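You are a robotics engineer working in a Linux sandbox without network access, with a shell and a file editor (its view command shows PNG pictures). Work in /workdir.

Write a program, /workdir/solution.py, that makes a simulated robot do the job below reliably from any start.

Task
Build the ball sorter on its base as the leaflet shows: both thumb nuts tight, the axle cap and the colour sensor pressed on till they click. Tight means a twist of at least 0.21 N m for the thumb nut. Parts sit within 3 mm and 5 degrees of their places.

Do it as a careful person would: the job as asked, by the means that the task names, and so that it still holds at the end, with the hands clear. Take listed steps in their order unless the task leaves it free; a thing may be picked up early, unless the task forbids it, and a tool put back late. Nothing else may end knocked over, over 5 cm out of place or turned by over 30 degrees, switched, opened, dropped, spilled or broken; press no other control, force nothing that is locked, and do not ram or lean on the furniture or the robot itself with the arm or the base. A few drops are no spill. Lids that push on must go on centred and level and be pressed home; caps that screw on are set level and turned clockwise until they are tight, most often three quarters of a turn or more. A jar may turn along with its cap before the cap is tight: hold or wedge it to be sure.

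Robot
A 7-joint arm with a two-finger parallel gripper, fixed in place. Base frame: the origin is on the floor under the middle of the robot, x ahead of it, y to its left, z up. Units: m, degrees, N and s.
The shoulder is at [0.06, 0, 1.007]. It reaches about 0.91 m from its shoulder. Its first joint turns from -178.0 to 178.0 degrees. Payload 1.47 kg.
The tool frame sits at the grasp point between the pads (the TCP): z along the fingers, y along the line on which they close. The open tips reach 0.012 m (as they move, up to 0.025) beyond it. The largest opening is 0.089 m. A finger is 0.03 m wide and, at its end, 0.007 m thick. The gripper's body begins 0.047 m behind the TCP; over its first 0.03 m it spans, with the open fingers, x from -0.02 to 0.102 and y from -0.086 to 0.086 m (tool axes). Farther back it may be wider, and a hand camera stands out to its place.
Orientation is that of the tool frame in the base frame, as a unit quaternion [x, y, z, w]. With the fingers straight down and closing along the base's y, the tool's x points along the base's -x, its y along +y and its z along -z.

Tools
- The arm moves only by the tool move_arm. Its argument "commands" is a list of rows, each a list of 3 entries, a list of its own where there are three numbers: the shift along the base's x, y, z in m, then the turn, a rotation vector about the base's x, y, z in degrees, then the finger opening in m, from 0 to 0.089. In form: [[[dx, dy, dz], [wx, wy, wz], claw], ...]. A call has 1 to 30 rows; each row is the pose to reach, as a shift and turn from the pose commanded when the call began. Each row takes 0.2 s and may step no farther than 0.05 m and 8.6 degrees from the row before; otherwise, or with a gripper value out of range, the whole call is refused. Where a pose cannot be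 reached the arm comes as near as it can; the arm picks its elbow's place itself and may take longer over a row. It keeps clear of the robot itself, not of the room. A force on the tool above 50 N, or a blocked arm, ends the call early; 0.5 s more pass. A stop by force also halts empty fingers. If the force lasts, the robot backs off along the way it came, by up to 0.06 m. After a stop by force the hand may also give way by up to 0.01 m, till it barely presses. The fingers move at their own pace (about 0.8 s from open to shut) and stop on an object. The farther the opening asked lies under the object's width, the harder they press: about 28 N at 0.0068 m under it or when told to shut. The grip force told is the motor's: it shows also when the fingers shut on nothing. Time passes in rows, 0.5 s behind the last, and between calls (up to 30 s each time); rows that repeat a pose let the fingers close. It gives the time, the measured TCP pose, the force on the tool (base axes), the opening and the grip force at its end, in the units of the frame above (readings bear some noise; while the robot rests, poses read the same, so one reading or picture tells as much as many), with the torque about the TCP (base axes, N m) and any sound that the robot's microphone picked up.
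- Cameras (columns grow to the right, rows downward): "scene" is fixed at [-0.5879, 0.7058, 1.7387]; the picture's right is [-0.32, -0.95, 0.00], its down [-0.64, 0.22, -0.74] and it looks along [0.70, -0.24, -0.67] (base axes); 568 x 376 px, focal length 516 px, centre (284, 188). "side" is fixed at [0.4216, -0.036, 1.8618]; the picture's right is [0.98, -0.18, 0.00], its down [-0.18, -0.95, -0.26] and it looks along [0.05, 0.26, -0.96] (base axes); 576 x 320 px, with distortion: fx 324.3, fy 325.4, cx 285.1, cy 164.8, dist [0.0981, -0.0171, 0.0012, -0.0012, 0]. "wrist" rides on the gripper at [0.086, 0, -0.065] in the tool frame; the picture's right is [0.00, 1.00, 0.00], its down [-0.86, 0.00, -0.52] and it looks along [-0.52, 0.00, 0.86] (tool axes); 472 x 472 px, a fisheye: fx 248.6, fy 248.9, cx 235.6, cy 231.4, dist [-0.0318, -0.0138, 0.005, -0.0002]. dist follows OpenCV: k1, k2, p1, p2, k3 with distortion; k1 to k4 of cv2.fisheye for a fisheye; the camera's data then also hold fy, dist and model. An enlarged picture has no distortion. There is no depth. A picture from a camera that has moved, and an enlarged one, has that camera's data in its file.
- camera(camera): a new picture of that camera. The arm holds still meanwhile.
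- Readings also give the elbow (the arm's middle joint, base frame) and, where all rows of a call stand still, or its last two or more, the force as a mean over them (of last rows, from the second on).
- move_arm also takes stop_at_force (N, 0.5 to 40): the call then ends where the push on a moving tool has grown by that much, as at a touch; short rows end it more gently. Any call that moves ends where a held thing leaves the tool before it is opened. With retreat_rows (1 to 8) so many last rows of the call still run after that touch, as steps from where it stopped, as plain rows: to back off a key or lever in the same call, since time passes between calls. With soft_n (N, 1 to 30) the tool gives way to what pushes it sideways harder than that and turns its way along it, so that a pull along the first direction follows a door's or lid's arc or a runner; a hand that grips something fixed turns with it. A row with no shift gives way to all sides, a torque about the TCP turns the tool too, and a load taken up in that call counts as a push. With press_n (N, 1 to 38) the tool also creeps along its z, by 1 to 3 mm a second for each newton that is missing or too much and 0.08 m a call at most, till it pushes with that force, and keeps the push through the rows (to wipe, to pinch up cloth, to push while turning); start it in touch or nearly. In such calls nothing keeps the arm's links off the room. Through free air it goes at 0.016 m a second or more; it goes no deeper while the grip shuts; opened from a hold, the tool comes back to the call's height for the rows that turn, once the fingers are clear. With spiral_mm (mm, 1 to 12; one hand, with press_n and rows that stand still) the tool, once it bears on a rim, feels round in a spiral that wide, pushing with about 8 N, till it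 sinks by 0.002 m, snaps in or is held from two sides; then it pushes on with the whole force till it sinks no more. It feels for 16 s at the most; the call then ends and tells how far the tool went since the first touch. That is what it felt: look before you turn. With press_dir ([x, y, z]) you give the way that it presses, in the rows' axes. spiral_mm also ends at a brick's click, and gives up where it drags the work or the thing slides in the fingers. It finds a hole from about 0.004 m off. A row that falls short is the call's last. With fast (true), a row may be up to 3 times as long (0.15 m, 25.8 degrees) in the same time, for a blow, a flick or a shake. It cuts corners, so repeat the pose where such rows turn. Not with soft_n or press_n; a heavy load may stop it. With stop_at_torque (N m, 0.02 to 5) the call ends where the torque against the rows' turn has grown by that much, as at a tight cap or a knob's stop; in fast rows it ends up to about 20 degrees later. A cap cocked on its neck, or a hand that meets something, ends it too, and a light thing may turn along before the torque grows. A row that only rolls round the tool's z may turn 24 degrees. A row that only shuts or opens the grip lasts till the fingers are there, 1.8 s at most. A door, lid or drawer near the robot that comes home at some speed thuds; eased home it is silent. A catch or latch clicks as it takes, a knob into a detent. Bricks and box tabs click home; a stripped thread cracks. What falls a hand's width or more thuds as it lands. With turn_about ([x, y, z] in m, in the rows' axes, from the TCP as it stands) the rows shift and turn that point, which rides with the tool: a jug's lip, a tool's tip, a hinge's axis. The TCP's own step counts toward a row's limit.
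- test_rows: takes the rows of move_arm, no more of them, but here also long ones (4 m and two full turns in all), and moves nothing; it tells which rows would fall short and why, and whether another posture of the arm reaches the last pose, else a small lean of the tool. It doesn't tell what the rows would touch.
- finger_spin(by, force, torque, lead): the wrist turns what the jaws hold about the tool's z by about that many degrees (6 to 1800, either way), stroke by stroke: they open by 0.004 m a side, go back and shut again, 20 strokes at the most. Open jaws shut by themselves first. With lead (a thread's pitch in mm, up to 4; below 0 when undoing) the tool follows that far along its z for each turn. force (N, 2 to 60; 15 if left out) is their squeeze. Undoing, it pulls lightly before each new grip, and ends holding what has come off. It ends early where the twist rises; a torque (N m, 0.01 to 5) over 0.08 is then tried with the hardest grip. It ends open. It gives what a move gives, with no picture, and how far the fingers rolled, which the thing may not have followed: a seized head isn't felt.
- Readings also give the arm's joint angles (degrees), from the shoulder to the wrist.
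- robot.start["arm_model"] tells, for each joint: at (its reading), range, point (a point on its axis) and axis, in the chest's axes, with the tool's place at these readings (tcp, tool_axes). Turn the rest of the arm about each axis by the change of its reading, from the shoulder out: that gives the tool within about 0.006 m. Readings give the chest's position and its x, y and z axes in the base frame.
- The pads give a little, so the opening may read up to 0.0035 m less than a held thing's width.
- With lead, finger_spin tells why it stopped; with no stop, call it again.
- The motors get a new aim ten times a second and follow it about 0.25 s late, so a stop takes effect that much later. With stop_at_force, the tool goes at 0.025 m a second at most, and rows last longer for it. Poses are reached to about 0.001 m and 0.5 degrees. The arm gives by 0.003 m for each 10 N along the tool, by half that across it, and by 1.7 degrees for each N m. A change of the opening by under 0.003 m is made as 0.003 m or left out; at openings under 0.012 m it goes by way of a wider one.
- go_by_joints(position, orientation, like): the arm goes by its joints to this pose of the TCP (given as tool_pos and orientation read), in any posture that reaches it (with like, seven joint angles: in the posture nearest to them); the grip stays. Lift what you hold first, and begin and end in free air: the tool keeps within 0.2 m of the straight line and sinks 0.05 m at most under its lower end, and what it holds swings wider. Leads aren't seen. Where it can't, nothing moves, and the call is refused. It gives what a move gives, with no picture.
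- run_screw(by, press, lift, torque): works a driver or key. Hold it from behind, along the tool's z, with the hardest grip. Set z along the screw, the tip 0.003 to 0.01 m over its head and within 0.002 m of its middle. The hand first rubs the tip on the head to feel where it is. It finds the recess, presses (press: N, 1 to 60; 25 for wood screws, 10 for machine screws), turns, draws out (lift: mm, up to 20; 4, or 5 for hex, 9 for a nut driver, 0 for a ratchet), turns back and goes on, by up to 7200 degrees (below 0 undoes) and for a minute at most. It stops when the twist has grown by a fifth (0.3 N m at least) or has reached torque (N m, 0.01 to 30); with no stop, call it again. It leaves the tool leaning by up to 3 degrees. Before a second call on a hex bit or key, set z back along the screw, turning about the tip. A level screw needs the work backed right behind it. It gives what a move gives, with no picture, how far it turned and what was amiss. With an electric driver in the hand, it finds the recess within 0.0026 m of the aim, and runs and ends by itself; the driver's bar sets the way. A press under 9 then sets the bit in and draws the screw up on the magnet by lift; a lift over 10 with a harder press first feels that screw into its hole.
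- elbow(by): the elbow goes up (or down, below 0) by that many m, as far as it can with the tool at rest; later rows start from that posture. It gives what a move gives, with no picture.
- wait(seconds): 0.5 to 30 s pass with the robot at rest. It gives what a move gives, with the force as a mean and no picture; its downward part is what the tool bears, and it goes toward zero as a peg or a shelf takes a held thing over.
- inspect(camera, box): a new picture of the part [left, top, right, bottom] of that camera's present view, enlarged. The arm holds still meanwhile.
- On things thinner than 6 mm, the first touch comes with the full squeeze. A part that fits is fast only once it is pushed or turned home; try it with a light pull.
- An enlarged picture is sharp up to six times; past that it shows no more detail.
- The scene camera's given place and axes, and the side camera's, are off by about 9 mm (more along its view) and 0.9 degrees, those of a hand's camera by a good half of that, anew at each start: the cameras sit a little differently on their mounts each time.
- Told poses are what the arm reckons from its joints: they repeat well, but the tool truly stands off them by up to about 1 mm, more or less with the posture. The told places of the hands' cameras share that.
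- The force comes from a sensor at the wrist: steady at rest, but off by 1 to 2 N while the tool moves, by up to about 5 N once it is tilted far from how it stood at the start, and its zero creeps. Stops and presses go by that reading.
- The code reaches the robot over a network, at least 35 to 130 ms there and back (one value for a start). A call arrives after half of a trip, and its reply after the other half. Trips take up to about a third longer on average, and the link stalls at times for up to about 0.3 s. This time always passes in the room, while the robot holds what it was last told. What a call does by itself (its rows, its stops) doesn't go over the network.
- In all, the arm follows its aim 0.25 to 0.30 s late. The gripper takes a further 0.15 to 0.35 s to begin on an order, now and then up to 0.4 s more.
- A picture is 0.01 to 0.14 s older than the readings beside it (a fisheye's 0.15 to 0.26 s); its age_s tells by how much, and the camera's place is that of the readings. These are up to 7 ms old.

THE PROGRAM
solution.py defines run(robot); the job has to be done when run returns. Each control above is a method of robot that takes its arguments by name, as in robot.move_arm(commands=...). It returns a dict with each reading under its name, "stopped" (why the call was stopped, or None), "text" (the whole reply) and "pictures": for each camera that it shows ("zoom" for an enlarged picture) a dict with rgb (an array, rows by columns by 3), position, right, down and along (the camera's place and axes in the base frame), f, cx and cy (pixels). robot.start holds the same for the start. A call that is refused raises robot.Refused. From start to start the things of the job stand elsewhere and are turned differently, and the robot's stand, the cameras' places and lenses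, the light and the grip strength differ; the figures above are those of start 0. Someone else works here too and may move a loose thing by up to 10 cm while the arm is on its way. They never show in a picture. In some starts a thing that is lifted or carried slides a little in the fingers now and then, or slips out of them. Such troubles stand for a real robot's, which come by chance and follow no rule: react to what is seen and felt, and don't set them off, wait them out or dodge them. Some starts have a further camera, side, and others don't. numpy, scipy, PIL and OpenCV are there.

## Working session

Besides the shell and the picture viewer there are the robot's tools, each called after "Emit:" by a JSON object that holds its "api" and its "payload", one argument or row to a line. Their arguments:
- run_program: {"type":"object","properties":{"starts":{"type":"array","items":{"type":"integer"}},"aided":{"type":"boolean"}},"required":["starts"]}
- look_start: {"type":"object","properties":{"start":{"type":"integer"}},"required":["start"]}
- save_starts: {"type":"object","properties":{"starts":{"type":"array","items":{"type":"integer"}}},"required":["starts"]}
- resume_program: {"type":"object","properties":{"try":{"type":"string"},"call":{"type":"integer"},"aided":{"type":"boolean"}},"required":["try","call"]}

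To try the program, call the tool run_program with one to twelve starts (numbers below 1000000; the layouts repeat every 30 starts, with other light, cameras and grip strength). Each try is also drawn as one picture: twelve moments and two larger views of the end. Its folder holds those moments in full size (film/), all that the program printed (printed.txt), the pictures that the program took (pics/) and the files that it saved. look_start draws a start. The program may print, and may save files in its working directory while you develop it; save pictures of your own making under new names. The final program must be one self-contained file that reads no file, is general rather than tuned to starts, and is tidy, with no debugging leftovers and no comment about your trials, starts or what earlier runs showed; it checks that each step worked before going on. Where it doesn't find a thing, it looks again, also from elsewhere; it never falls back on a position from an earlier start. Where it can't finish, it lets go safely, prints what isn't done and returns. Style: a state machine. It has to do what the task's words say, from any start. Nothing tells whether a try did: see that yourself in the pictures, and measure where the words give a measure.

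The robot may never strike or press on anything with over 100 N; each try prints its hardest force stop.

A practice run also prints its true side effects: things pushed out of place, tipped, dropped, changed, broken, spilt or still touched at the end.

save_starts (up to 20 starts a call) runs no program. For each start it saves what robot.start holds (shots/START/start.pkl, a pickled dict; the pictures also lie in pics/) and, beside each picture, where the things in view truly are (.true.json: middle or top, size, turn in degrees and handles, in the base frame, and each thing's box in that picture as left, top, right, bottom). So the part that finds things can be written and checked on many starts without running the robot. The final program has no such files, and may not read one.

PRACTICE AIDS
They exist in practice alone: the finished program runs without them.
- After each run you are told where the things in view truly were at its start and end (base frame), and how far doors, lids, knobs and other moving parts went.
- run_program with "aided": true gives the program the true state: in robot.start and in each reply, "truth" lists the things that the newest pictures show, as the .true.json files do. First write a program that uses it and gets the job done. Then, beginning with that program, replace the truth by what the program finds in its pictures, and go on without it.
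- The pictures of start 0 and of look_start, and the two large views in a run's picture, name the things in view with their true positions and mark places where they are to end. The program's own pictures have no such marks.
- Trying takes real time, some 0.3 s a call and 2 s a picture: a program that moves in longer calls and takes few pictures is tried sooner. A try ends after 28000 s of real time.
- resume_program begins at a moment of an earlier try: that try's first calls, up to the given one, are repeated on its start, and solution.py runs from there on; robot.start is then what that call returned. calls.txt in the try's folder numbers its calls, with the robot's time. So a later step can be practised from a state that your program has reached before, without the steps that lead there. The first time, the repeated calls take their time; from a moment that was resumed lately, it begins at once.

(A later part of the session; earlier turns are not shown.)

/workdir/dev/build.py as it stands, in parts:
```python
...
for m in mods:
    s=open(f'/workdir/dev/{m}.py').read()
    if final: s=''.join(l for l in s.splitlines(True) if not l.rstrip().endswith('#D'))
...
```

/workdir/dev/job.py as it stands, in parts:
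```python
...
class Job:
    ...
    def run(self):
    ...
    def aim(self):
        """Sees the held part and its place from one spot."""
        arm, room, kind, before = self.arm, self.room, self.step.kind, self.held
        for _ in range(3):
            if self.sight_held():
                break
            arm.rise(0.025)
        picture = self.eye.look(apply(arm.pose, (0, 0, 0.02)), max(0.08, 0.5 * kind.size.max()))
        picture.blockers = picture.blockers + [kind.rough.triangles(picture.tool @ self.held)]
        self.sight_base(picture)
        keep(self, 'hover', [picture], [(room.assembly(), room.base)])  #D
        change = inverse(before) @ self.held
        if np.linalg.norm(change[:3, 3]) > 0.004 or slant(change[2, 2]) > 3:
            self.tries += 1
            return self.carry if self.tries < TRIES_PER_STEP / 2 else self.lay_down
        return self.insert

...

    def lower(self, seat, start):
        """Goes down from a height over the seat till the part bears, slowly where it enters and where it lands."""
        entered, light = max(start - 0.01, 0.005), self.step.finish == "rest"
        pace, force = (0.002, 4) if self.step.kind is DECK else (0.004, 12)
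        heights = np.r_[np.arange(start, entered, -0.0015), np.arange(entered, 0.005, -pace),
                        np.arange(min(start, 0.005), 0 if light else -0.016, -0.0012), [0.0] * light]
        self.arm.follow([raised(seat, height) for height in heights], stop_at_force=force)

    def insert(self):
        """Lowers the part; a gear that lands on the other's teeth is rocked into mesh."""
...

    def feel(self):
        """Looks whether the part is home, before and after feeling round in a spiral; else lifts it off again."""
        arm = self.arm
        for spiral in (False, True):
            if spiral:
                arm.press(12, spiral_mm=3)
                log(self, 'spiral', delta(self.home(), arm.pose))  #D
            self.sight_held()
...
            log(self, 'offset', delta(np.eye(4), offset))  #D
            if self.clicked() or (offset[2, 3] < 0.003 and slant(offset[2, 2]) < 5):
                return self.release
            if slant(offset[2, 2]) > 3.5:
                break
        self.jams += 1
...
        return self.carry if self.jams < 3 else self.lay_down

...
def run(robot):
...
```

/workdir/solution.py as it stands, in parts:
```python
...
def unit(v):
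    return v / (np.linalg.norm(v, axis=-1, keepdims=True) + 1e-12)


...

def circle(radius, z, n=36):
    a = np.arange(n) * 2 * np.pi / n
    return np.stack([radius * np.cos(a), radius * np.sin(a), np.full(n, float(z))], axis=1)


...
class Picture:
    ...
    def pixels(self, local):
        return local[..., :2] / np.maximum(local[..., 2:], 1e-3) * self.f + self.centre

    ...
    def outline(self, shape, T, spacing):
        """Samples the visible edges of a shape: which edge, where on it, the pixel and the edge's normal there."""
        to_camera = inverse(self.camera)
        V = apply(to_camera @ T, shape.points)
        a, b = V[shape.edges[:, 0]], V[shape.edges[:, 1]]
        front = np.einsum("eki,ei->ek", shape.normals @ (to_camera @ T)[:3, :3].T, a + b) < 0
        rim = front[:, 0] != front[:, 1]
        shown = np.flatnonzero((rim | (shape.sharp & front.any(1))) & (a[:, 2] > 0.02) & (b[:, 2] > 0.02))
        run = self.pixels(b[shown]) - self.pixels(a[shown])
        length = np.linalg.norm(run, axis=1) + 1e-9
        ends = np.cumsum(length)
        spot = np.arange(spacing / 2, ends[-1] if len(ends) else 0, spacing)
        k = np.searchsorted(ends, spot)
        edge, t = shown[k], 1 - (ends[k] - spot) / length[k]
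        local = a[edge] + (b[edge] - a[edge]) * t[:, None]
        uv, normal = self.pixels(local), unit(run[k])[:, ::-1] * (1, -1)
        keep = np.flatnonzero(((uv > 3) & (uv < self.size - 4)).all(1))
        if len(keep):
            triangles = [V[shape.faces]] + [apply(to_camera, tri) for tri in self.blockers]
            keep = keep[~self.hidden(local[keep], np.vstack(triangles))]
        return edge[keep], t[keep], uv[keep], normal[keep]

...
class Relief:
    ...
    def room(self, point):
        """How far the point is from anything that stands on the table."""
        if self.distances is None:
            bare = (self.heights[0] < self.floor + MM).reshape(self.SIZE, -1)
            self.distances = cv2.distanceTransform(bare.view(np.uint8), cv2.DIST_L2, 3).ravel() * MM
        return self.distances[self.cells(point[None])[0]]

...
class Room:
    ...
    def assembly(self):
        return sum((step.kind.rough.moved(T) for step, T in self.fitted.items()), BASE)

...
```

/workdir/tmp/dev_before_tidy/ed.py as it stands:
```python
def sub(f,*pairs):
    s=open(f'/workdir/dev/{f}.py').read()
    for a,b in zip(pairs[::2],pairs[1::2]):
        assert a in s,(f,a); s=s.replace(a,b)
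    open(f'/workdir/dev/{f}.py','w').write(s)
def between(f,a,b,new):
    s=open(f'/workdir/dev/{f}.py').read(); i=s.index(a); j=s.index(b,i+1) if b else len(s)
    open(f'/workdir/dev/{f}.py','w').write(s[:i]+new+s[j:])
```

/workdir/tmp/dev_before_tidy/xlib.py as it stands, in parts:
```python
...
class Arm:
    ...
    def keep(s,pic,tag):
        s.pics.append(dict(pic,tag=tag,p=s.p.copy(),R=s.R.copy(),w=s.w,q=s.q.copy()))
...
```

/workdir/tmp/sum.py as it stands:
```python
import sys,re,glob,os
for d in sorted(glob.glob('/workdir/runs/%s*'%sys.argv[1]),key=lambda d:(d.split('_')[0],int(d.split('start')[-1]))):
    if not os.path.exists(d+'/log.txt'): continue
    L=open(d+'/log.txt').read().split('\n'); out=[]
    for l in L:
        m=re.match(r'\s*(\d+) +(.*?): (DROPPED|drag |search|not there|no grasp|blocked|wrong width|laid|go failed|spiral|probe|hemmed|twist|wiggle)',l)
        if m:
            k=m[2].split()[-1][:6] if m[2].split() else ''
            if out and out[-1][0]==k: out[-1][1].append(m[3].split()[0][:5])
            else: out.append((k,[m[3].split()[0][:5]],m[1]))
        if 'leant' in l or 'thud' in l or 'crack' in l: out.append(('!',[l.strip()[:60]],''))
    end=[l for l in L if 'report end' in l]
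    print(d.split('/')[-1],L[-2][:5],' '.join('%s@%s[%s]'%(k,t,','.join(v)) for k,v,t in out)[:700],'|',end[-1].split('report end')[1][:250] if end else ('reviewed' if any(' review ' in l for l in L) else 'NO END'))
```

```bash
cd /workdir && python3 - <<'EOF'
import sys,re; sys.path.insert(0,'/workdir/dev')
from ed import *
sub('geo','def circle(radius, z, n=36)','def circle(r, z, n=36)','radius * np.cos(a), radius * np.sin(a)','r * np.cos(a), r * np.sin(a)',
 'run = self.pixels(b[shown])','along = self.pixels(b[shown])','np.linalg.norm(run, axis=1)','np.linalg.norm(along, axis=1)','unit(run[k])','unit(along[k])')
sub('job','arm, room, kind, before = self.arm, self.room, self.step.kind, self.held','arm, kind, before = self.arm, self.step.kind, self.held',"keep(self, 'hover', [picture], [(room.assembly(), room.base)])","keep(self, 'hover', [picture], [(self.room.assembly(), self.room.base)])")
s=open('dev/job.py').read(); i=s.index('    def lower('); j=s.index('    def feel(')
s=s[:i]+re.sub(r'\bseat\b(?!\()','home',s[i:j]).replace('over the home','over `home`')+s[j:]
open('dev/job.py','w').write(s)
EOF
python3 dev/build.py final && sed -n '/def lower/,/def release/p' solution.py; python3 dev/build.py; cp solution.py tmp/sol_042.py
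```

```text
    def lower(self, home, start):
        """Goes down from a height over `home` till the part bears, slowly where it enters and where it lands."""
        entered, light = max(start - 0.01, 0.005), self.step.finish == "rest"
        pace, force = (0.002, 4) if self.step.kind is DECK else (0.004, 12)
        heights = np.r_[np.arange(start, entered, -0.0015), np.arange(entered, 0.005, -pace),
                        np.arange(min(start, 0.005), 0 if light else -0.016, -0.0012), [0.0] * light]
        self.arm.follow([raised(home, height) for height in heights], stop_at_force=force)

    def insert(self):
        """Lowers the part; a gear that lands on the other's teeth is rocked into mesh."""
        arm, goal, home = self.arm, self.room.base @ self.goal, self.home()
        entry = self.entry - self.thread()
        arm.line(raised(home, entry + 0.006))
        self.lower(home, entry + 0.004)
        if not self.seated() and self.step.kind is SMALL_GEAR:
            rocking = (0, 3, 6, 9, 6, 3, 0, -3, -6, -9, -6, -3, 0, 0)
            arm.press(6, [about(goal, pose(yaw=yaw)) @ arm.aim for yaw in rocking])
        return self.wiggle if self.step.kind is DECK else self.probe

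    def wiggle(self):
        """Works the deck plate down in small circles, too lightly to tip it in the fingers."""
        arm = self.arm
        for force, widest in ((4, 1.5), (5, 2.0), (6, 2.0), (6, 3.0)):
            if self.seated():
                break
            circles = [apply(pose(yaw=30 * k), (widest * MM * min(k / 8, 1), 0, 0)) for k in range(27)]
            arm.press(force, [pose(shift) @ arm.aim for shift in circles] + [arm.aim] * 2)
        return self.feel

    def probe(self):
        """Where the part bears too soon, tries again a little to each side, first where the hand gave way to."""
        arm, home = self.arm, self.home()
        sides = [apply(pose(yaw=heading(home[:, 1]) + 90), (x * MM, y * MM, 0)) for x, y in PROBES]
        drift = (arm.pose - home)[:3, 3] * (1, 1, 0)
        for side in [unit(drift) * 1.7 * MM] * bool(np.linalg.norm(drift) > 0.7 * MM) + sides:
            if self.seated():
                break
            beside, height = pose(side) @ home, arm.pose[2, 3] - home[2, 3] + 0.003
            arm.follow([raised(arm.aim, 0.003), raised(beside, height), raised(beside, height)])
            self.lower(beside, height)
        return self.release if self.seated() and np.linalg.norm((arm.pose - home)[:2, 3]) < 2 * MM else self.feel

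    def feel(self):
        """Looks whether the part is home, before and after feeling round in a spiral; else lifts it off again."""
        arm = self.arm
        for spiral in (False, True):
            if spiral:
                arm.press(12, spiral_mm=3)
            self.sight_held()
            offset = inverse(self.home() @ self.held) @ arm.pose @ self.held
            if self.clicked() or (offset[2, 3] < 0.003 and slant(offset[2, 2]) < 5):
                return self.release
            if slant(offset[2, 2]) > 3.5:
                break
        self.jams += 1
        arm.rise(self.entry + 0.014 - min(offset[2, 3], arm.pose[2, 3] - self.home()[2, 3]), 0.008)
        return self.carry if self.jams < 3 else self.lay_down

    def release(self):
```

Emit:
{"api": "run_program", "payload": {
  "starts": [70,71]
}}

```text
start 70: the program ran to its end; ended at 1410 s after 546 calls; force stops 0; side effects: none; picture: runs/042_start70/film.png
truly, at the start (base frame, m): motor middle [0.135, 0.534, 0.763], turned 38.0 degrees; small gear middle [0.052, 0.587, 0.75], turned 93.0 degrees; large gear middle [0.101, 0.64, 0.761], turned -144.0 degrees; chute middle [0.501, 0.534, 0.769], turned -60.0 degrees; catch cup middle [0.475, 0.172, 0.754], turned 101.0 degrees; chute middle [0.248, 0.554, 0.769], turned 71.0 degrees; catch cup middle [0.347, 0.243, 0.754], turned -62.0 degrees; chute middle [0.283, 0.504, 0.769], turned 33.0 degrees; catch cup middle [0.743, 0.161, 0.754], turned 83.0 degrees; pillar middle [0.112, 0.75, 0.771], turned -134.0 degrees; pillar middle [0.314, 0.795, 0.771], turned 46.0 degrees; deck plate middle [0.625, 0.283, 0.764], turned -136.0 degrees; pocket disc middle [0.364, 0.654, 0.754], turned -90.0 degrees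; feed tube middle [0.647, -0.006, 0.763], turned 163.0 degrees; hopper middle [0.259, 0.748, 0.761], turned 70.0 degrees; sensor bracket middle [0.592, 0.47, 0.76], turned 119.0 degrees
truly, at the end (base frame, m): motor middle [0.479, 0.451, 0.775], turned 45.0 degrees; small gear middle [0.478, 0.45, 0.791], turned 47.0 degrees; large gear middle [0.449, 0.421, 0.802], turned 174.0 degrees; chute middle [0.381, 0.426, 0.781], turned 175.0 degrees; catch cup middle [0.324, 0.431, 0.766], turned 81.0 degrees; chute middle [0.402, 0.373, 0.781], turned -135.0 degrees; catch cup middle [0.361, 0.333, 0.766], turned -62.0 degrees; chute middle [0.454, 0.353, 0.781], turned -85.0 degrees; catch cup middle [0.46, 0.297, 0.766], turned 149.0 degrees; pillar middle [0.38, 0.49, 0.783], turned -164.0 degrees; pillar middle [0.518, 0.351, 0.783], turned -43.0 degrees; deck plate middle [0.455, 0.428, 0.825], turned -45.0 degrees; pocket disc middle [0.449, 0.421, 0.837], turned -145.0 degrees; feed tube middle [0.457, 0.479, 0.845], turned -100.0 degrees; hopper middle [0.454, 0.462, 0.877], turned 46.0 degrees; sensor bracket middle [0.519, 0.434, 0.842], turned -170.0 degrees
The ball sorter is built.

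start 71: the program ran to its end; ended at 1540 s after 608 calls; force stops 0; side effects: none; picture: runs/042_start71/film.png
truly, at the start (base frame, m): motor middle [0.282, 0.342, 0.763], turned -79.0 degrees; small gear middle [0.406, 0.181, 0.75], turned -28.0 degrees; large gear middle [0.192, 0.589, 0.761], turned -21.0 degrees; chute middle [0.361, 0.75, 0.769], turned 30.0 degrees; catch cup middle [0.714, -0.066, 0.754], turned -161.0 degrees; chute middle [0.296, 0.278, 0.769], turned -131.0 degrees; catch cup middle [0.809, -0.052, 0.754], turned -101.0 degrees; chute middle [0.326, 0.448, 0.769], turned -173.0 degrees; catch cup middle [0.658, 0.0, 0.754], turned 9.0 degrees; pillar middle [0.269, 0.485, 0.771], turned -107.0 degrees; pillar middle [0.4, 0.499, 0.771], turned 177.0 degrees; deck plate middle [0.848, 0.205, 0.765], turned -41.0 degrees; pocket disc middle [0.495, 0.545, 0.754], turned -46.0 degrees; feed tube middle [0.664, 0.093, 0.763], turned -141.0 degrees; hopper middle [0.406, 0.629, 0.761], turned -152.0 degrees; sensor bracket middle [0.28, 0.592, 0.76], turned 142.0 degrees
truly, at the end (base frame, m): motor middle [0.586, 0.345, 0.775], turned -135.0 degrees; small gear middle [0.586, 0.345, 0.791], turned -11.0 degrees; large gear middle [0.555, 0.315, 0.802], turned -64.0 degrees; chute middle [0.488, 0.321, 0.781], turned 174.0 degrees; catch cup middle [0.431, 0.326, 0.766], turned -151.0 degrees; chute middle [0.508, 0.267, 0.781], turned -135.0 degrees; catch cup middle [0.467, 0.227, 0.766], turned -59.0 degrees; chute middle [0.561, 0.247, 0.781], turned -85.0 degrees; catch cup middle [0.566, 0.191, 0.766], turned 94.0 degrees; pillar middle [0.486, 0.385, 0.783], turned -122.0 degrees; pillar middle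 [0.625, 0.245, 0.783], turned 146.0 degrees; deck plate middle [0.563, 0.322, 0.825], turned -45.0 degrees; pocket disc middle [0.555, 0.315, 0.837], turned -55.0 degrees; feed tube middle [0.566, 0.372, 0.845], turned -100.0 degrees; hopper middle [0.563, 0.357, 0.877], turned -101.0 degrees; sensor bracket middle [0.627, 0.328, 0.842], turned -170.0 degrees
The ball sorter is built.
```

Emit:
{"api": "run_program", "payload": {
  "starts": [72,73,74,75,76,77,78,79,80,81,82,83]
}}

```text
start 72: the program ran to its end; ended at 1379 s after 537 calls; force stops 0; side effects: none; picture: runs/043_start72/film.png
truly, at the start (base frame, m): motor middle [0.268, 0.362, 0.763], turned -46.0 degrees; small gear middle [0.203, 0.324, 0.75], turned 70.0 degrees; large gear middle [0.226, 0.49, 0.761], turned -45.0 degrees; chute middle [0.349, 0.406, 0.769], turned 153.0 degrees; catch cup middle [0.665, -0.002, 0.754], turned 132.0 degrees; chute middle [0.231, 0.613, 0.769], turned -168.0 degrees; catch cup middle [0.391, 0.117, 0.754], turned 60.0 degrees; chute middle [0.268, 0.275, 0.769], turned -129.0 degrees; catch cup middle [0.55, 0.024, 0.754], turned 14.0 degrees; pillar middle [0.117, 0.598, 0.771], turned 29.0 degrees; pillar middle [0.189, 0.421, 0.771], turned 61.0 degrees; deck plate middle [0.749, 0.097, 0.765], turned -49.0 degrees; pocket disc middle [0.42, 0.496, 0.754], turned -45.0 degrees; feed tube middle [0.465, 0.045, 0.763], turned 90.0 degrees; hopper middle [0.452, 0.643, 0.761], turned -84.0 degrees; sensor bracket middle [0.511, 0.463, 0.76], turned -104.0 degrees
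truly, at the end (base frame, m): motor middle [0.55, 0.31, 0.775], turned -45.0 degrees; large gear middle [0.52, 0.28, 0.802], turned -88.0 degrees; chute middle [0.452, 0.286, 0.781], turned 175.0 degrees; catch cup middle [0.395, 0.291, 0.766], turned 142.0 degrees; chute middle [0.472, 0.232, 0.781], turned -135.0 degrees; catch cup middle [0.432, 0.191, 0.766], turned 75.0 degrees; chute middle [0.526, 0.212, 0.781], turned -85.0 degrees; catch cup middle [0.531, 0.155, 0.766], turned 95.0 degrees; pillar middle [0.589, 0.211, 0.783], turned -46.0 degrees; pillar middle [0.45, 0.349, 0.783], turned 31.0 degrees; deck plate middle [0.527, 0.287, 0.825], turned -45.0 degrees; pocket disc middle [0.52, 0.279, 0.837], turned -55.0 degrees; feed tube middle [0.531, 0.337, 0.845], turned -100.0 degrees; hopper middle [0.528, 0.32, 0.877], turned -109.0 degrees; sensor bracket middle [0.592, 0.292, 0.842], turned -171.0 degrees; thumb nut middle [0.589, 0.21, 0.831], turned -62.0 degrees
The ball sorter is built.

start 73: the program ran to its end; ended at 1361 s after 534 calls; force stops 0; side effects: none; picture: runs/043_start73/film.png
truly, at the start (base frame, m): motor middle [0.347, 0.101, 0.763], turned 90.0 degrees; small gear middle [0.414, 0.359, 0.75], turned -18.0 degrees; large gear middle [0.325, 0.173, 0.761], turned 150.0 degrees; chute middle [0.379, 0.46, 0.769], turned 99.0 degrees; catch cup middle [0.415, -0.512, 0.754], turned 97.0 degrees; chute middle [0.463, 0.254, 0.769], turned 96.0 degrees; catch cup middle [0.473, -0.258, 0.754], turned 7.0 degrees; chute middle [0.545, 0.265, 0.769], turned 71.0 degrees; catch cup middle [0.386, -0.387, 0.754], turned -111.0 degrees; pillar middle [0.414, 0.152, 0.771], turned 84.0 degrees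; pillar middle [0.333, 0.362, 0.771], turned -25.0 degrees; deck plate middle [0.597, -0.411, 0.765], turned 3.0 degrees; pocket disc middle [0.586, 0.15, 0.754], turned -85.0 degrees; feed tube middle [0.397, -0.271, 0.763], turned -157.0 degrees; hopper middle [0.675, -0.021, 0.761], turned -111.0 degrees; sensor bracket middle [0.629, -0.209, 0.76], turned -173.0 degrees
truly, at the end (base frame, m): motor middle [0.558, -0.07, 0.775], turned 90.0 degrees; small gear middle [0.558, -0.07, 0.791], turned -72.0 degrees; large gear middle [0.515, -0.07, 0.802], turned 112.0 degrees; chute middle [0.472, -0.018, 0.781], turned 130.0 degrees; catch cup middle [0.435, 0.026, 0.766], turned 122.0 degrees; chute middle [0.448, -0.07, 0.781], turned -180.0 degrees; catch cup middle [0.391, -0.07, 0.766], turned 22.0 degrees; chute middle [0.472, -0.122, 0.781], turned -130.0 degrees; catch cup middle [0.435, -0.166, 0.766], turned -31.0 degrees; pillar middle [0.516, 0.028, 0.783], turned 53.0 degrees; pillar middle [0.516, -0.168, 0.783], turned -100.0 degrees; deck plate middle [0.526, -0.07, 0.825], turned -90.0 degrees; pocket disc middle [0.515, -0.07, 0.837], turned -100.0 degrees; feed tube middle [0.563, -0.037, 0.845], turned -145.0 degrees; hopper middle [0.55, -0.047, 0.877], turned -150.0 degrees; sensor bracket middle [0.576, -0.112, 0.842], turned 145.0 degrees
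The ball sorter is built.

start 74: the program ran to its end; ended at 1398 s after 547 calls; force stops 0; side effects: none; picture: runs/043_start74/film.png
truly, at the start (base frame, m): motor middle [0.323, 0.2, 0.763], turned 24.0 degrees; small gear middle [0.607, 0.38, 0.75], turned 118.0 degrees; large gear middle [0.488, 0.24, 0.761], turned 113.0 degrees; chute middle [0.391, 0.353, 0.769], turned -94.0 degrees; catch cup middle [0.441, -0.494, 0.754], turned 155.0 degrees; chute middle [0.599, 0.193, 0.769], turned -167.0 degrees; catch cup middle [0.448, -0.413, 0.754], turned 72.0 degrees; chute middle [0.301, 0.033, 0.769], turned 79.0 degrees; catch cup middle [0.352, -0.34, 0.754], turned -40.0 degrees; pillar middle [0.3, 0.369, 0.771], turned 170.0 degrees; pillar middle [0.426, 0.501, 0.771], turned 115.0 degrees; deck plate middle [0.656, -0.363, 0.762], turned 18.0 degrees; pocket disc middle [0.76, 0.332, 0.754], turned -153.0 degrees; feed tube middle [0.47, -0.2, 0.763], turned -42.0 degrees; hopper middle [0.477, 0.332, 0.761], turned 174.0 degrees; sensor bracket middle [0.626, 0.041, 0.76], turned -113.0 degrees
truly, at the end (base frame, m): motor middle [0.558, -0.02, 0.775], turned 0.0 degrees; small gear middle [0.558, -0.021, 0.791], turned 78.0 degrees; large gear middle [0.515, -0.02, 0.802], turned 87.0 degrees; chute middle [0.472, 0.031, 0.781], turned 130.0 degrees; catch cup middle [0.435, 0.075, 0.766], turned 162.0 degrees; chute middle [0.448, -0.02, 0.781], turned -180.0 degrees; catch cup middle [0.391, -0.02, 0.766], turned 117.0 degrees; chute middle [0.472, -0.072, 0.781], turned -130.0 degrees; catch cup middle [0.435, -0.116, 0.766], turned 40.0 degrees; pillar middle [0.515, 0.078, 0.783], turned 124.0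 degrees; pillar middle [0.515, -0.118, 0.783], turned 39.0 degrees; deck plate middle [0.526, -0.021, 0.825], turned -90.0 degrees; pocket disc middle [0.515, -0.02, 0.837], turned 170.0 degrees; feed tube middle [0.563, 0.012, 0.845], turned -145.0 degrees; hopper middle [0.55, 0.003, 0.877], turned 133.0 degrees; sensor bracket middle [0.575, -0.062, 0.842], turned 145.0 degrees
The ball sorter is built.

start 75: the program ran to its end; ended at 1398 s after 541 calls; force stops 0; side effects: none; picture: runs/043_start75/film.png
truly, at the start (base frame, m): motor middle [0.357, 0.202, 0.763], turned -23.0 degrees; small gear middle [0.422, 0.415, 0.75], turned 88.0 degrees; large gear middle [0.249, 0.632, 0.761], turned -104.0 degrees; chute middle [0.375, 0.337, 0.769], turned 14.0 degrees; catch cup middle [0.727, -0.14, 0.754], turned -128.0 degrees; chute middle [0.192, 0.411, 0.769], turned -28.0 degrees; catch cup middle [0.497, 0.089, 0.754], turned 37.0 degrees; chute middle [0.402, 0.497, 0.769], turned 96.0 degrees; catch cup middle [0.656, -0.043, 0.754], turned 140.0 degrees; pillar middle [0.277, 0.37, 0.771], turned -30.0 degrees; pillar middle [0.477, 0.45, 0.771], turned 81.0 degrees; deck plate middle [0.858, 0.143, 0.765], turned -43.0 degrees; pocket disc middle [0.581, 0.573, 0.754], turned -142.0 degrees; feed tube middle [0.558, 0.013, 0.763], turned 144.0 degrees; hopper middle [0.386, 0.616, 0.761], turned 26.0 degrees; sensor bracket middle [0.756, 0.26, 0.76], turned -157.0 degrees
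truly, at the end (base frame, m): motor middle [0.62, 0.31, 0.775], turned -45.0 degrees; small gear middle [0.62, 0.31, 0.791], turned 63.0 degrees; large gear middle [0.59, 0.28, 0.802], turned -154.0 degrees; chute middle [0.523, 0.286, 0.781], turned 175.0 degrees; catch cup middle [0.466, 0.291, 0.766], turned -103.0 degrees; chute middle [0.543, 0.232, 0.781], turned -135.0 degrees; catch cup middle [0.503, 0.192, 0.766], turned 52.0 degrees; chute middle [0.596, 0.213, 0.781], turned -85.0 degrees; catch cup middle [0.601, 0.155, 0.766], turned 55.0 degrees; pillar middle [0.521, 0.349, 0.783], turned -60.0 degrees; pillar middle [0.66, 0.21, 0.783], turned 51.0 degrees; deck plate middle [0.597, 0.287, 0.825], turned -45.0 degrees; pocket disc middle [0.591, 0.28, 0.837], turned -145.0 degrees; feed tube middle [0.6, 0.337, 0.845], turned -100.0 degrees; hopper middle [0.597, 0.321, 0.877], turned 3.0 degrees; sensor bracket middle [0.662, 0.293, 0.842], turned -170.0 degrees
The ball sorter is built.

start 76: the program ran to its end; ended at 1512 s after 597 calls; force stops 0; side effects: none; picture: runs/043_start76/film.png
truly, at the start (base frame, m): motor middle [0.252, 0.449, 0.763], turned 115.0 degrees; small gear middle [0.359, 0.229, 0.75], turned -102.0 degrees; large gear middle [0.248, 0.546, 0.761], turned -24.0 degrees; chute middle [0.282, 0.39, 0.769], turned -115.0 degrees; catch cup middle [0.626, -0.009, 0.754], turned -3.0 degrees; chute middle [0.085, 0.616, 0.769], turned -172.0 degrees; catch cup middle [0.727, 0.027, 0.754], turned 39.0 degrees; chute middle [0.284, 0.287, 0.769], turned -150.0 degrees; catch cup middle [0.828, -0.003, 0.754], turned -152.0 degrees; pillar middle [0.186, 0.64, 0.771], turned -123.0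 degrees; pillar middle [0.184, 0.466, 0.771], turned 106.0 degrees; deck plate middle [0.748, 0.194, 0.765], turned -54.0 degrees; pocket disc middle [0.408, 0.572, 0.754], turned -52.0 degrees; feed tube middle [0.565, 0.057, 0.763], turned -100.0 degrees; hopper middle [0.294, 0.638, 0.761], turned 102.0 degrees; sensor bracket middle [0.626, 0.456, 0.76], turned -11.0 degrees
truly, at the end (base frame, m): motor middle [0.55, 0.38, 0.775], turned 45.0 degrees; small gear middle [0.55, 0.38, 0.791], turned -101.0 degrees; large gear middle [0.519, 0.35, 0.802], turned -72.0 degrees; chute middle [0.453, 0.357, 0.781], turned 175.0 degrees; catch cup middle [0.396, 0.362, 0.766], turned 7.0 degrees; chute middle [0.472, 0.303, 0.781], turned -135.0 degrees; catch cup middle [0.432, 0.262, 0.766], turned 69.0 degrees; chute middle [0.526, 0.283, 0.781], turned -85.0 degrees; catch cup middle [0.531, 0.225, 0.766], turned -56.0 degrees; pillar middle [0.589, 0.281, 0.783], turned -168.0 degrees; pillar middle [0.451, 0.419, 0.783], turned 76.0 degrees; deck plate middle [0.527, 0.357, 0.825], turned -45.0 degrees; pocket disc middle [0.52, 0.35, 0.837], turned -55.0 degrees; feed tube middle [0.53, 0.407, 0.845], turned -100.0 degrees; hopper middle [0.527, 0.39, 0.876], turned 61.0 degrees; sensor bracket middle [0.592, 0.362, 0.842], turned -170.0 degrees
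The ball sorter is built.

start 77: the program ran to its end; ended at 1451 s after 569 calls; force stops 0; side effects: none; picture: runs/043_start77/film.png
truly, at the start (base frame, m): motor middle [0.302, 0.283, 0.763], turned 164.0 degrees; small gear middle [0.321, 0.512, 0.75], turned -100.0 degrees; large gear middle [0.162, 0.404, 0.761], turned 75.0 degrees; chute middle [0.242, 0.743, 0.769], turned 38.0 degrees; catch cup middle [0.636, 0.146, 0.754], turned -40.0 degrees; chute middle [0.503, 0.546, 0.769], turned 41.0 degrees; catch cup middle [0.359, 0.171, 0.754], turned 180.0 degrees; chute middle [0.05, 0.551, 0.769], turned 96.0 degrees; catch cup middle [0.663, 0.04, 0.754], turned -164.0 degrees; pillar middle [0.409, 0.477, 0.771], turned -73.0 degrees; pillar middle [0.282, 0.441, 0.771], turned 11.0 degrees; deck plate middle [0.884, 0.179, 0.763], turned 33.0 degrees; pocket disc middle [0.403, 0.6, 0.754], turned 135.0 degrees; feed tube middle [0.695, -0.07, 0.763], turned -154.0 degrees; hopper middle [0.373, 0.771, 0.761], turned 110.0 degrees; sensor bracket middle [0.578, 0.458, 0.76], turned -67.0 degrees
truly, at the end (base frame, m): motor middle [0.55, 0.38, 0.775], turned 135.0 degrees; small gear middle [0.551, 0.38, 0.791], turned -131.0 degrees; large gear middle [0.52, 0.35, 0.802], turned 26.0 degrees; chute middle [0.452, 0.355, 0.781], turned 175.0 degrees; catch cup middle [0.396, 0.361, 0.766], turned -45.0 degrees; chute middle [0.473, 0.302, 0.781], turned -135.0 degrees; catch cup middle [0.432, 0.262, 0.766], turned 180.0 degrees; chute middle [0.526, 0.282, 0.781], turned -85.0 degrees; catch cup middle [0.531, 0.226, 0.766], turned -85.0 degrees; pillar middle [0.59, 0.281, 0.783], turned -102.0 degrees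; pillar middle [0.451, 0.419, 0.783], turned -4.0 degrees; deck plate middle [0.527, 0.356, 0.825], turned -45.0 degrees; pocket disc middle [0.52, 0.35, 0.837], turned 125.0 degrees; feed tube middle [0.53, 0.406, 0.845], turned -100.0 degrees; hopper middle [0.527, 0.389, 0.877], turned 55.0 degrees; sensor bracket middle [0.592, 0.362, 0.842], turned -170.0 degrees
The ball sorter is built.

start 78: the program ran to its end; ended at 1419 s after 551 calls; force stops 0; side effects: none; picture: runs/043_start78/film.png
truly, at the start (base frame, m): motor middle [0.311, 0.121, 0.763], turned 126.0 degrees; small gear middle [0.299, -0.099, 0.75], turned -91.0 degrees; large gear middle [0.392, 0.126, 0.761], turned -85.0 degrees; chute middle [0.675, 0.058, 0.769], turned -155.0 degrees; catch cup middle [0.381, -0.41, 0.754], turned -47.0 degrees; chute middle [0.394, 0.293, 0.769], turned -138.0 degrees; catch cup middle [0.48, -0.605, 0.754], turned 7.0 degrees; chute middle [0.578, 0.056, 0.769], turned 124.0 degrees; catch cup middle [0.299, -0.182, 0.754], turned -92.0 degrees; pillar middle [0.314, 0.308, 0.771], turned -48.0 degrees; pillar middle [0.427, 0.065, 0.771], turned 59.0 degrees; deck plate middle [0.554, -0.421, 0.765], turned -96.0 degrees; pocket disc middle [0.505, 0.179, 0.754], turned 162.0 degrees; feed tube middle [0.373, -0.318, 0.763], turned 134.0 degrees; hopper middle [0.51, 0.319, 0.761], turned 85.0 degrees; sensor bracket middle [0.661, -0.037, 0.76], turned 152.0 degrees
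truly, at the end (base frame, m): motor middle [0.557, -0.121, 0.775], turned 90.0 degrees; small gear middle [0.557, -0.121, 0.791], turned -79.0 degrees; large gear middle [0.515, -0.12, 0.802], turned -109.0 degrees; chute middle [0.471, -0.069, 0.781], turned 130.0 degrees; catch cup middle [0.434, -0.025, 0.766], turned -38.0 degrees; chute middle [0.447, -0.12, 0.781], turned 180.0 degrees; catch cup middle [0.39, -0.12, 0.766], turned 67.0 degrees; chute middle [0.471, -0.171, 0.781], turned -130.0 degrees; catch cup middle [0.433, -0.216, 0.766], turned -177.0 degrees; pillar middle [0.514, -0.219, 0.783], turned -123.0 degrees; pillar middle [0.515, -0.023, 0.783], turned 45.0 degrees; deck plate middle [0.524, -0.121, 0.825], turned -90.0 degrees; pocket disc middle [0.515, -0.12, 0.837], turned 170.0 degrees; feed tube middle [0.561, -0.088, 0.845], turned -145.0 degrees; hopper middle [0.547, -0.097, 0.877], turned 45.0 degrees; sensor bracket middle [0.573, -0.163, 0.842], turned 145.0 degrees
The ball sorter is built.

start 79: the program ran to its end; ended at 1887 s after 706 calls; force stops 0; side effects: none; picture: runs/043_start79/film.png
truly, at the start (base frame, m): motor middle [0.704, 0.191, 0.763], turned 36.0 degrees; small gear middle [0.399, 0.004, 0.75], turned 24.0 degrees; large gear middle [0.438, 0.252, 0.761], turned 57.0 degrees; chute middle [0.453, 0.065, 0.769], turned 169.0 degrees; catch cup middle [0.496, -0.449, 0.754], turned 55.0 degrees; chute middle [0.544, 0.169, 0.769], turned 86.0 degrees; catch cup middle [0.417, -0.234, 0.754], turned -12.0 degrees; chute middle [0.628, 0.256, 0.769], turned 86.0 degrees; catch cup middle [0.421, -0.313, 0.754], turned 175.0 degrees; pillar middle [0.485, 0.119, 0.771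], turned -17.0 degrees; pillar middle [0.428, 0.178, 0.771], turned 125.0 degrees; deck plate middle [0.715, -0.421, 0.765], turned -99.0 degrees; pocket disc middle [0.654, 0.092, 0.754], turned -86.0 degrees; feed tube middle [0.539, -0.559, 0.763], turned 159.0 degrees; hopper middle [0.78, 0.179, 0.761], turned 174.0 degrees; sensor bracket middle [0.737, -0.013, 0.76], turned 15.0 degrees
truly, at the end (base frame, m): motor middle [0.658, -0.12, 0.775], turned 0.0 degrees; small gear middle [0.657, -0.121, 0.791], turned 168.0 degrees; large gear middle [0.615, -0.12, 0.802], turned 14.0 degrees; chute middle [0.572, -0.068, 0.781], turned 130.0 degrees; catch cup middle [0.535, -0.024, 0.766], turned 65.0 degrees; chute middle [0.548, -0.12, 0.781], turned 180.0 degrees; catch cup middle [0.49, -0.12, 0.766], turned -12.0 degrees; chute middle [0.572, -0.172, 0.781], turned -130.0 degrees; catch cup middle [0.534, -0.216, 0.766], turned -105.0 degrees; pillar middle [0.615, -0.218, 0.783], turned -47.0 degrees; pillar middle [0.615, -0.022, 0.783], turned 96.0 degrees; deck plate middle [0.625, -0.12, 0.825], turned -90.0 degrees; pocket disc middle [0.615, -0.12, 0.837], turned -100.0 degrees; feed tube middle [0.663, -0.087, 0.845], turned -145.0 degrees; hopper middle [0.65, -0.096, 0.877], turned 149.0 degrees; sensor bracket middle [0.675, -0.162, 0.842], turned 144.0 degrees
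The ball sorter is built.

start 80: the program ran to its end; ended at 1327 s after 528 calls; force stops 0; side effects: none; picture: runs/043_start80/film.png
truly, at the start (base frame, m): motor middle [0.106, 0.643, 0.763], turned -105.0 degrees; small gear middle [0.11, 0.499, 0.75], turned -23.0 degrees; large gear middle [0.202, 0.442, 0.761], turned -56.0 degrees; chute middle [0.283, 0.396, 0.769], turned -29.0 degrees; catch cup middle [0.734, -0.1, 0.754], turned 134.0 degrees; chute middle [0.295, 0.492, 0.769], turned 25.0 degrees; catch cup middle [0.653, -0.069, 0.754], turned -64.0 degrees; chute middle [0.147, 0.576, 0.769], turned 6.0 degrees; catch cup middle [0.601, 0.085, 0.754], turned 178.0 degrees; pillar middle [0.054, 0.594, 0.771], turned 28.0 degrees; pillar middle [0.261, 0.63, 0.771], turned 94.0 degrees; deck plate middle [0.752, 0.187, 0.765], turned -52.0 degrees; pocket disc middle [0.39, 0.667, 0.754], turned 134.0 degrees; feed tube middle [0.55, -0.012, 0.763], turned 58.0 degrees; hopper middle [0.258, 0.739, 0.761], turned -34.0 degrees; sensor bracket middle [0.578, 0.382, 0.76], turned 39.0 degrees
truly, at the end (base frame, m): motor middle [0.515, 0.345, 0.775], turned -135.0 degrees; small gear middle [0.515, 0.345, 0.791], turned -72.0 degrees; large gear middle [0.484, 0.315, 0.802], turned -105.0 degrees; chute middle [0.417, 0.321, 0.781], turned 175.0 degrees; catch cup middle [0.36, 0.326, 0.766], turned 152.0 degrees; chute middle [0.437, 0.267, 0.781], turned -135.0 degrees; catch cup middle [0.396, 0.227, 0.766], turned -35.0 degrees; chute middle [0.491, 0.247, 0.781], turned -85.0 degrees; catch cup middle [0.496, 0.19, 0.766], turned -116.0 degrees; pillar middle [0.415, 0.384, 0.783], turned -17.0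 degrees; pillar middle [0.553, 0.245, 0.783], turned 48.0 degrees; deck plate middle [0.492, 0.322, 0.825], turned -45.0 degrees; pocket disc middle [0.485, 0.315, 0.837], turned 125.0 degrees; feed tube middle [0.495, 0.372, 0.845], turned -100.0 degrees; hopper middle [0.492, 0.355, 0.877], turned -73.0 degrees; sensor bracket middle [0.557, 0.328, 0.842], turned -170.0 degrees
The ball sorter is built.

start 81: the program ran to its end; ended at 1376 s after 536 calls; force stops 0; side effects: none; picture: runs/043_start81/film.png
truly, at the start (base frame, m): motor middle [0.212, 0.498, 0.763], turned 95.0 degrees; small gear middle [0.153, 0.68, 0.75], turned -12.0 degrees; large gear middle [0.114, 0.458, 0.761], turned -156.0 degrees; chute middle [0.156, 0.547, 0.769], turned 4.0 degrees; catch cup middle [0.412, 0.173, 0.754], turned 53.0 degrees; chute middle [0.263, 0.708, 0.769], turned 106.0 degrees; catch cup middle [0.561, 0.166, 0.754], turned -128.0 degrees; chute middle [0.285, 0.443, 0.769], turned 13.0 degrees; catch cup middle [0.537, 0.087, 0.754], turned 76.0 degrees; pillar middle [0.209, 0.383, 0.771], turned -70.0 degrees; pillar middle [0.176, 0.731, 0.771], turned -119.0 degrees; deck plate middle [0.755, 0.192, 0.765], turned -32.0 degrees; pocket disc middle [0.359, 0.567, 0.754], turned -163.0 degrees; feed tube middle [0.77, -0.034, 0.763], turned 65.0 degrees; hopper middle [0.045, 0.577, 0.761], turned 135.0 degrees; sensor bracket middle [0.488, 0.611, 0.76], turned -52.0 degrees
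truly, at the end (base frame, m): motor middle [0.515, 0.416, 0.775], turned 45.0 degrees; small gear middle [0.515, 0.415, 0.791], turned -57.0 degrees; large gear middle [0.485, 0.386, 0.802], turned 173.0 degrees; chute middle [0.417, 0.391, 0.781], turned 175.0 degrees; catch cup middle [0.36, 0.396, 0.766], turned 32.0 degrees; chute middle [0.437, 0.338, 0.781], turned -135.0 degrees; catch cup middle [0.397, 0.297, 0.766], turned -98.0 degrees; chute middle [0.49, 0.318, 0.781], turned -85.0 degrees; catch cup middle [0.496, 0.261, 0.766], turned 141.0 degrees; pillar middle [0.415, 0.455, 0.783], turned -100.0 degrees; pillar middle [0.554, 0.315, 0.783], turned -165.0 degrees; deck plate middle [0.491, 0.392, 0.825], turned -45.0 degrees; pocket disc middle [0.485, 0.385, 0.837], turned -145.0 degrees; feed tube middle [0.494, 0.442, 0.845], turned -100.0 degrees; hopper middle [0.491, 0.425, 0.877], turned 96.0 degrees; sensor bracket middle [0.555, 0.397, 0.842], turned -170.0 degrees
The ball sorter is built.

start 82: the program ran to its end; ended at 1454 s after 556 calls; force stops 0; side effects: none; picture: runs/043_start82/film.png
truly, at the start (base frame, m): motor middle [0.177, 0.377, 0.763], turned 95.0 degrees; small gear middle [0.085, 0.566, 0.75], turned 173.0 degrees; large gear middle [0.175, 0.467, 0.761], turned -46.0 degrees; chute middle [0.228, 0.567, 0.769], turned -167.0 degrees; catch cup middle [0.753, -0.129, 0.754], turned -70.0 degrees; chute middle [0.174, 0.638, 0.769], turned -66.0 degrees; catch cup middle [0.634, -0.042, 0.754], turned -73.0 degrees; chute middle [0.313, 0.438, 0.769], turned 120.0 degrees; catch cup middle [0.545, -0.024, 0.754], turned -55.0 degrees; pillar middle [0.155, 0.542, 0.771], turned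 73.0 degrees; pillar middle [0.285, 0.7, 0.771], turned 174.0 degrees; deck plate middle [0.844, 0.137, 0.763], turned 36.0 degrees; pocket disc middle [0.387, 0.532, 0.754], turned -51.0 degrees; feed tube middle [0.606, 0.046, 0.763], turned -97.0 degrees; hopper middle [0.4, 0.695, 0.761], turned -170.0 degrees; sensor bracket middle [0.704, 0.267, 0.76], turned -162.0 degrees
truly, at the end (base frame, m): motor middle [0.515, 0.345, 0.775], turned 45.0 degrees; small gear middle [0.515, 0.345, 0.791], turned 122.0 degrees; large gear middle [0.485, 0.314, 0.802], turned -88.0 degrees; chute middle [0.418, 0.32, 0.781], turned 175.0 degrees; catch cup middle [0.361, 0.326, 0.766], turned -51.0 degrees; chute middle [0.437, 0.267, 0.781], turned -135.0 degrees; catch cup middle [0.395, 0.226, 0.766], turned -43.0 degrees; chute middle [0.491, 0.247, 0.781], turned -85.0 degrees; catch cup middle [0.495, 0.19, 0.766], turned 25.0 degrees; pillar middle [0.416, 0.384, 0.783], turned 43.0 degrees; pillar middle [0.554, 0.246, 0.783], turned 130.0 degrees; deck plate middle [0.492, 0.321, 0.825], turned -45.0 degrees; pocket disc middle [0.485, 0.315, 0.837], turned -55.0 degrees; feed tube middle [0.495, 0.372, 0.845], turned -100.0 degrees; hopper middle [0.492, 0.356, 0.877], turned 170.0 degrees; sensor bracket middle [0.556, 0.327, 0.842], turned -170.0 degrees
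The ball sorter is built.

start 83: the program ran to its end; ended at 1463 s after 582 calls; force stops 0; side effects: none; picture: runs/043_start83/film.png
truly, at the start (base frame, m): motor middle [0.21, 0.395, 0.763], turned -131.0 degrees; small gear middle [0.146, 0.529, 0.75], turned 55.0 degrees; large gear middle [0.215, 0.593, 0.761], turned -125.0 degrees; chute middle [0.267, 0.506, 0.769], turned 17.0 degrees; catch cup middle [0.75, -0.112, 0.754], turned -156.0 degrees; chute middle [0.352, 0.701, 0.769], turned 107.0 degrees; catch cup middle [0.423, 0.154, 0.754], turned -8.0 degrees; chute middle [0.682, 0.406, 0.769], turned -156.0 degrees; catch cup middle [0.572, 0.046, 0.754], turned 38.0 degrees; pillar middle [0.318, 0.378, 0.771], turned -40.0 degrees; pillar middle [0.33, 0.241, 0.771], turned -165.0 degrees; deck plate middle [0.847, 0.14, 0.765], turned 155.0 degrees; pocket disc middle [0.389, 0.473, 0.754], turned 42.0 degrees; feed tube middle [0.774, -0.016, 0.763], turned -81.0 degrees; hopper middle [0.469, 0.554, 0.761], turned 76.0 degrees; sensor bracket middle [0.563, 0.634, 0.76], turned -10.0 degrees
truly, at the end (base frame, m): motor middle [0.585, 0.345, 0.775], turned -135.0 degrees; small gear middle [0.585, 0.345, 0.791], turned 17.0 degrees; large gear middle [0.555, 0.315, 0.802], turned -170.0 degrees; chute middle [0.488, 0.321, 0.781], turned 175.0 degrees; catch cup middle [0.431, 0.326, 0.766], turned -123.0 degrees; chute middle [0.508, 0.267, 0.781], turned -135.0 degrees; catch cup middle [0.467, 0.226, 0.766], turned -8.0 degrees; chute middle [0.561, 0.247, 0.781], turned -85.0 degrees; catch cup middle [0.567, 0.191, 0.766], turned 118.0 degrees; pillar middle [0.624, 0.245, 0.783], turned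 -73.0 degrees; pillar middle [0.485, 0.384, 0.783], turned -165.0 degrees; deck plate middle [0.563, 0.321, 0.825], turned -45.0 degrees; pocket disc middle [0.555, 0.315, 0.837], turned 35.0 degrees; feed tube middle [0.566, 0.372, 0.845], turned -100.0 degrees; hopper middle [0.563, 0.355, 0.877], turned 50.0 degrees; sensor bracket middle [0.627, 0.328, 0.842], turned -170.0 degrees
The ball sorter is built.
```

```bash
cd /workdir; (python3 tmp/sum.py 042; python3 tmp/sum.py 043) | sed -E 's/(probe,)+probe/probe+/g; s/ [a-z]+@[0-9]+\[(probe\+?|wiggl)\]//g' | cut -c1-420
```

```text
042_start70  1404 chute@322[laid] plate@656[wiggl,wiggl,wiggl,wiggl] | reviewed
042_start71  1534 plate@635[wiggl,wiggl] hopper@1292[DROPP,searc,laid,laid] | reviewed
043_start72  1374 plate@611[wiggl,wiggl,spira] | reviewed
043_start73  1356 | reviewed
043_start74  1394 plate@593[hemme,laid] | reviewed
043_start75  1394 gear@187[not] | reviewed
043_start76  1508 pillar@489[go] plate@613[wiggl,wiggl,wiggl,wiggl,spira] nut@664[DROPP,searc,laid] | reviewed
043_start77  1447 chute@358[laid] sensor@1248[not,laid] | reviewed
043_start78  1415 plate@626[DROPP,searc,wiggl] | reviewed
043_start79  1882 gear@241[DROPP,searc,searc,searc,searc,laid] plate@1154[wiggl,wiggl] | reviewed
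043_start80  1322 | reviewed
043_start81  1371 nut@874[not] tube@1261[go,probe+] | reviewed
043_start82  1449 cup@420[DROPP,searc,probe] | reviewed
043_start83  1458 bracke@1174[laid,probe+] sensor@1286[laid] | reviewed
```

```bash
cd /workdir && ls && wc -l dev/*.py && ls runs | tail -30
```

```text
dev
pics
runs
shots
solution.py
start0
tmp
   194 dev/arm.py
    24 dev/build.py
   102 dev/dbg.py
     8 dev/ed.py
   213 dev/find.py
   262 dev/geo.py
   645 dev/job.py
   210 dev/kit.py
    18 dev/load.py
    45 dev/measure.py
    13 dev/mont.py
    22 dev/offline.py
   193 dev/plan.py
   251 dev/room.py
     7 dev/show.py
   189 dev/sight.py
    14 dev/x1.py
    28 dev/x2.py
     9 dev/x3.py
    22 dev/x4.py
    27 dev/x5.py
    22 dev/x6.py
    22 dev/x7.py
    68 dev/xlib.py
  2608 total
037_start2
038_start2
039_start2
040_start41
040_start42
040_start43
040_start44
040_start47
040_start50
040_start51
040_start57
040_start60
040_start61
040_start66
040_start69
041_start60
042_start70
042_start71
043_start72
043_start73
043_start74
043_start75
043_start76
043_start77
043_start78
043_start79
043_start80
043_start81
043_start82
043_start83
```

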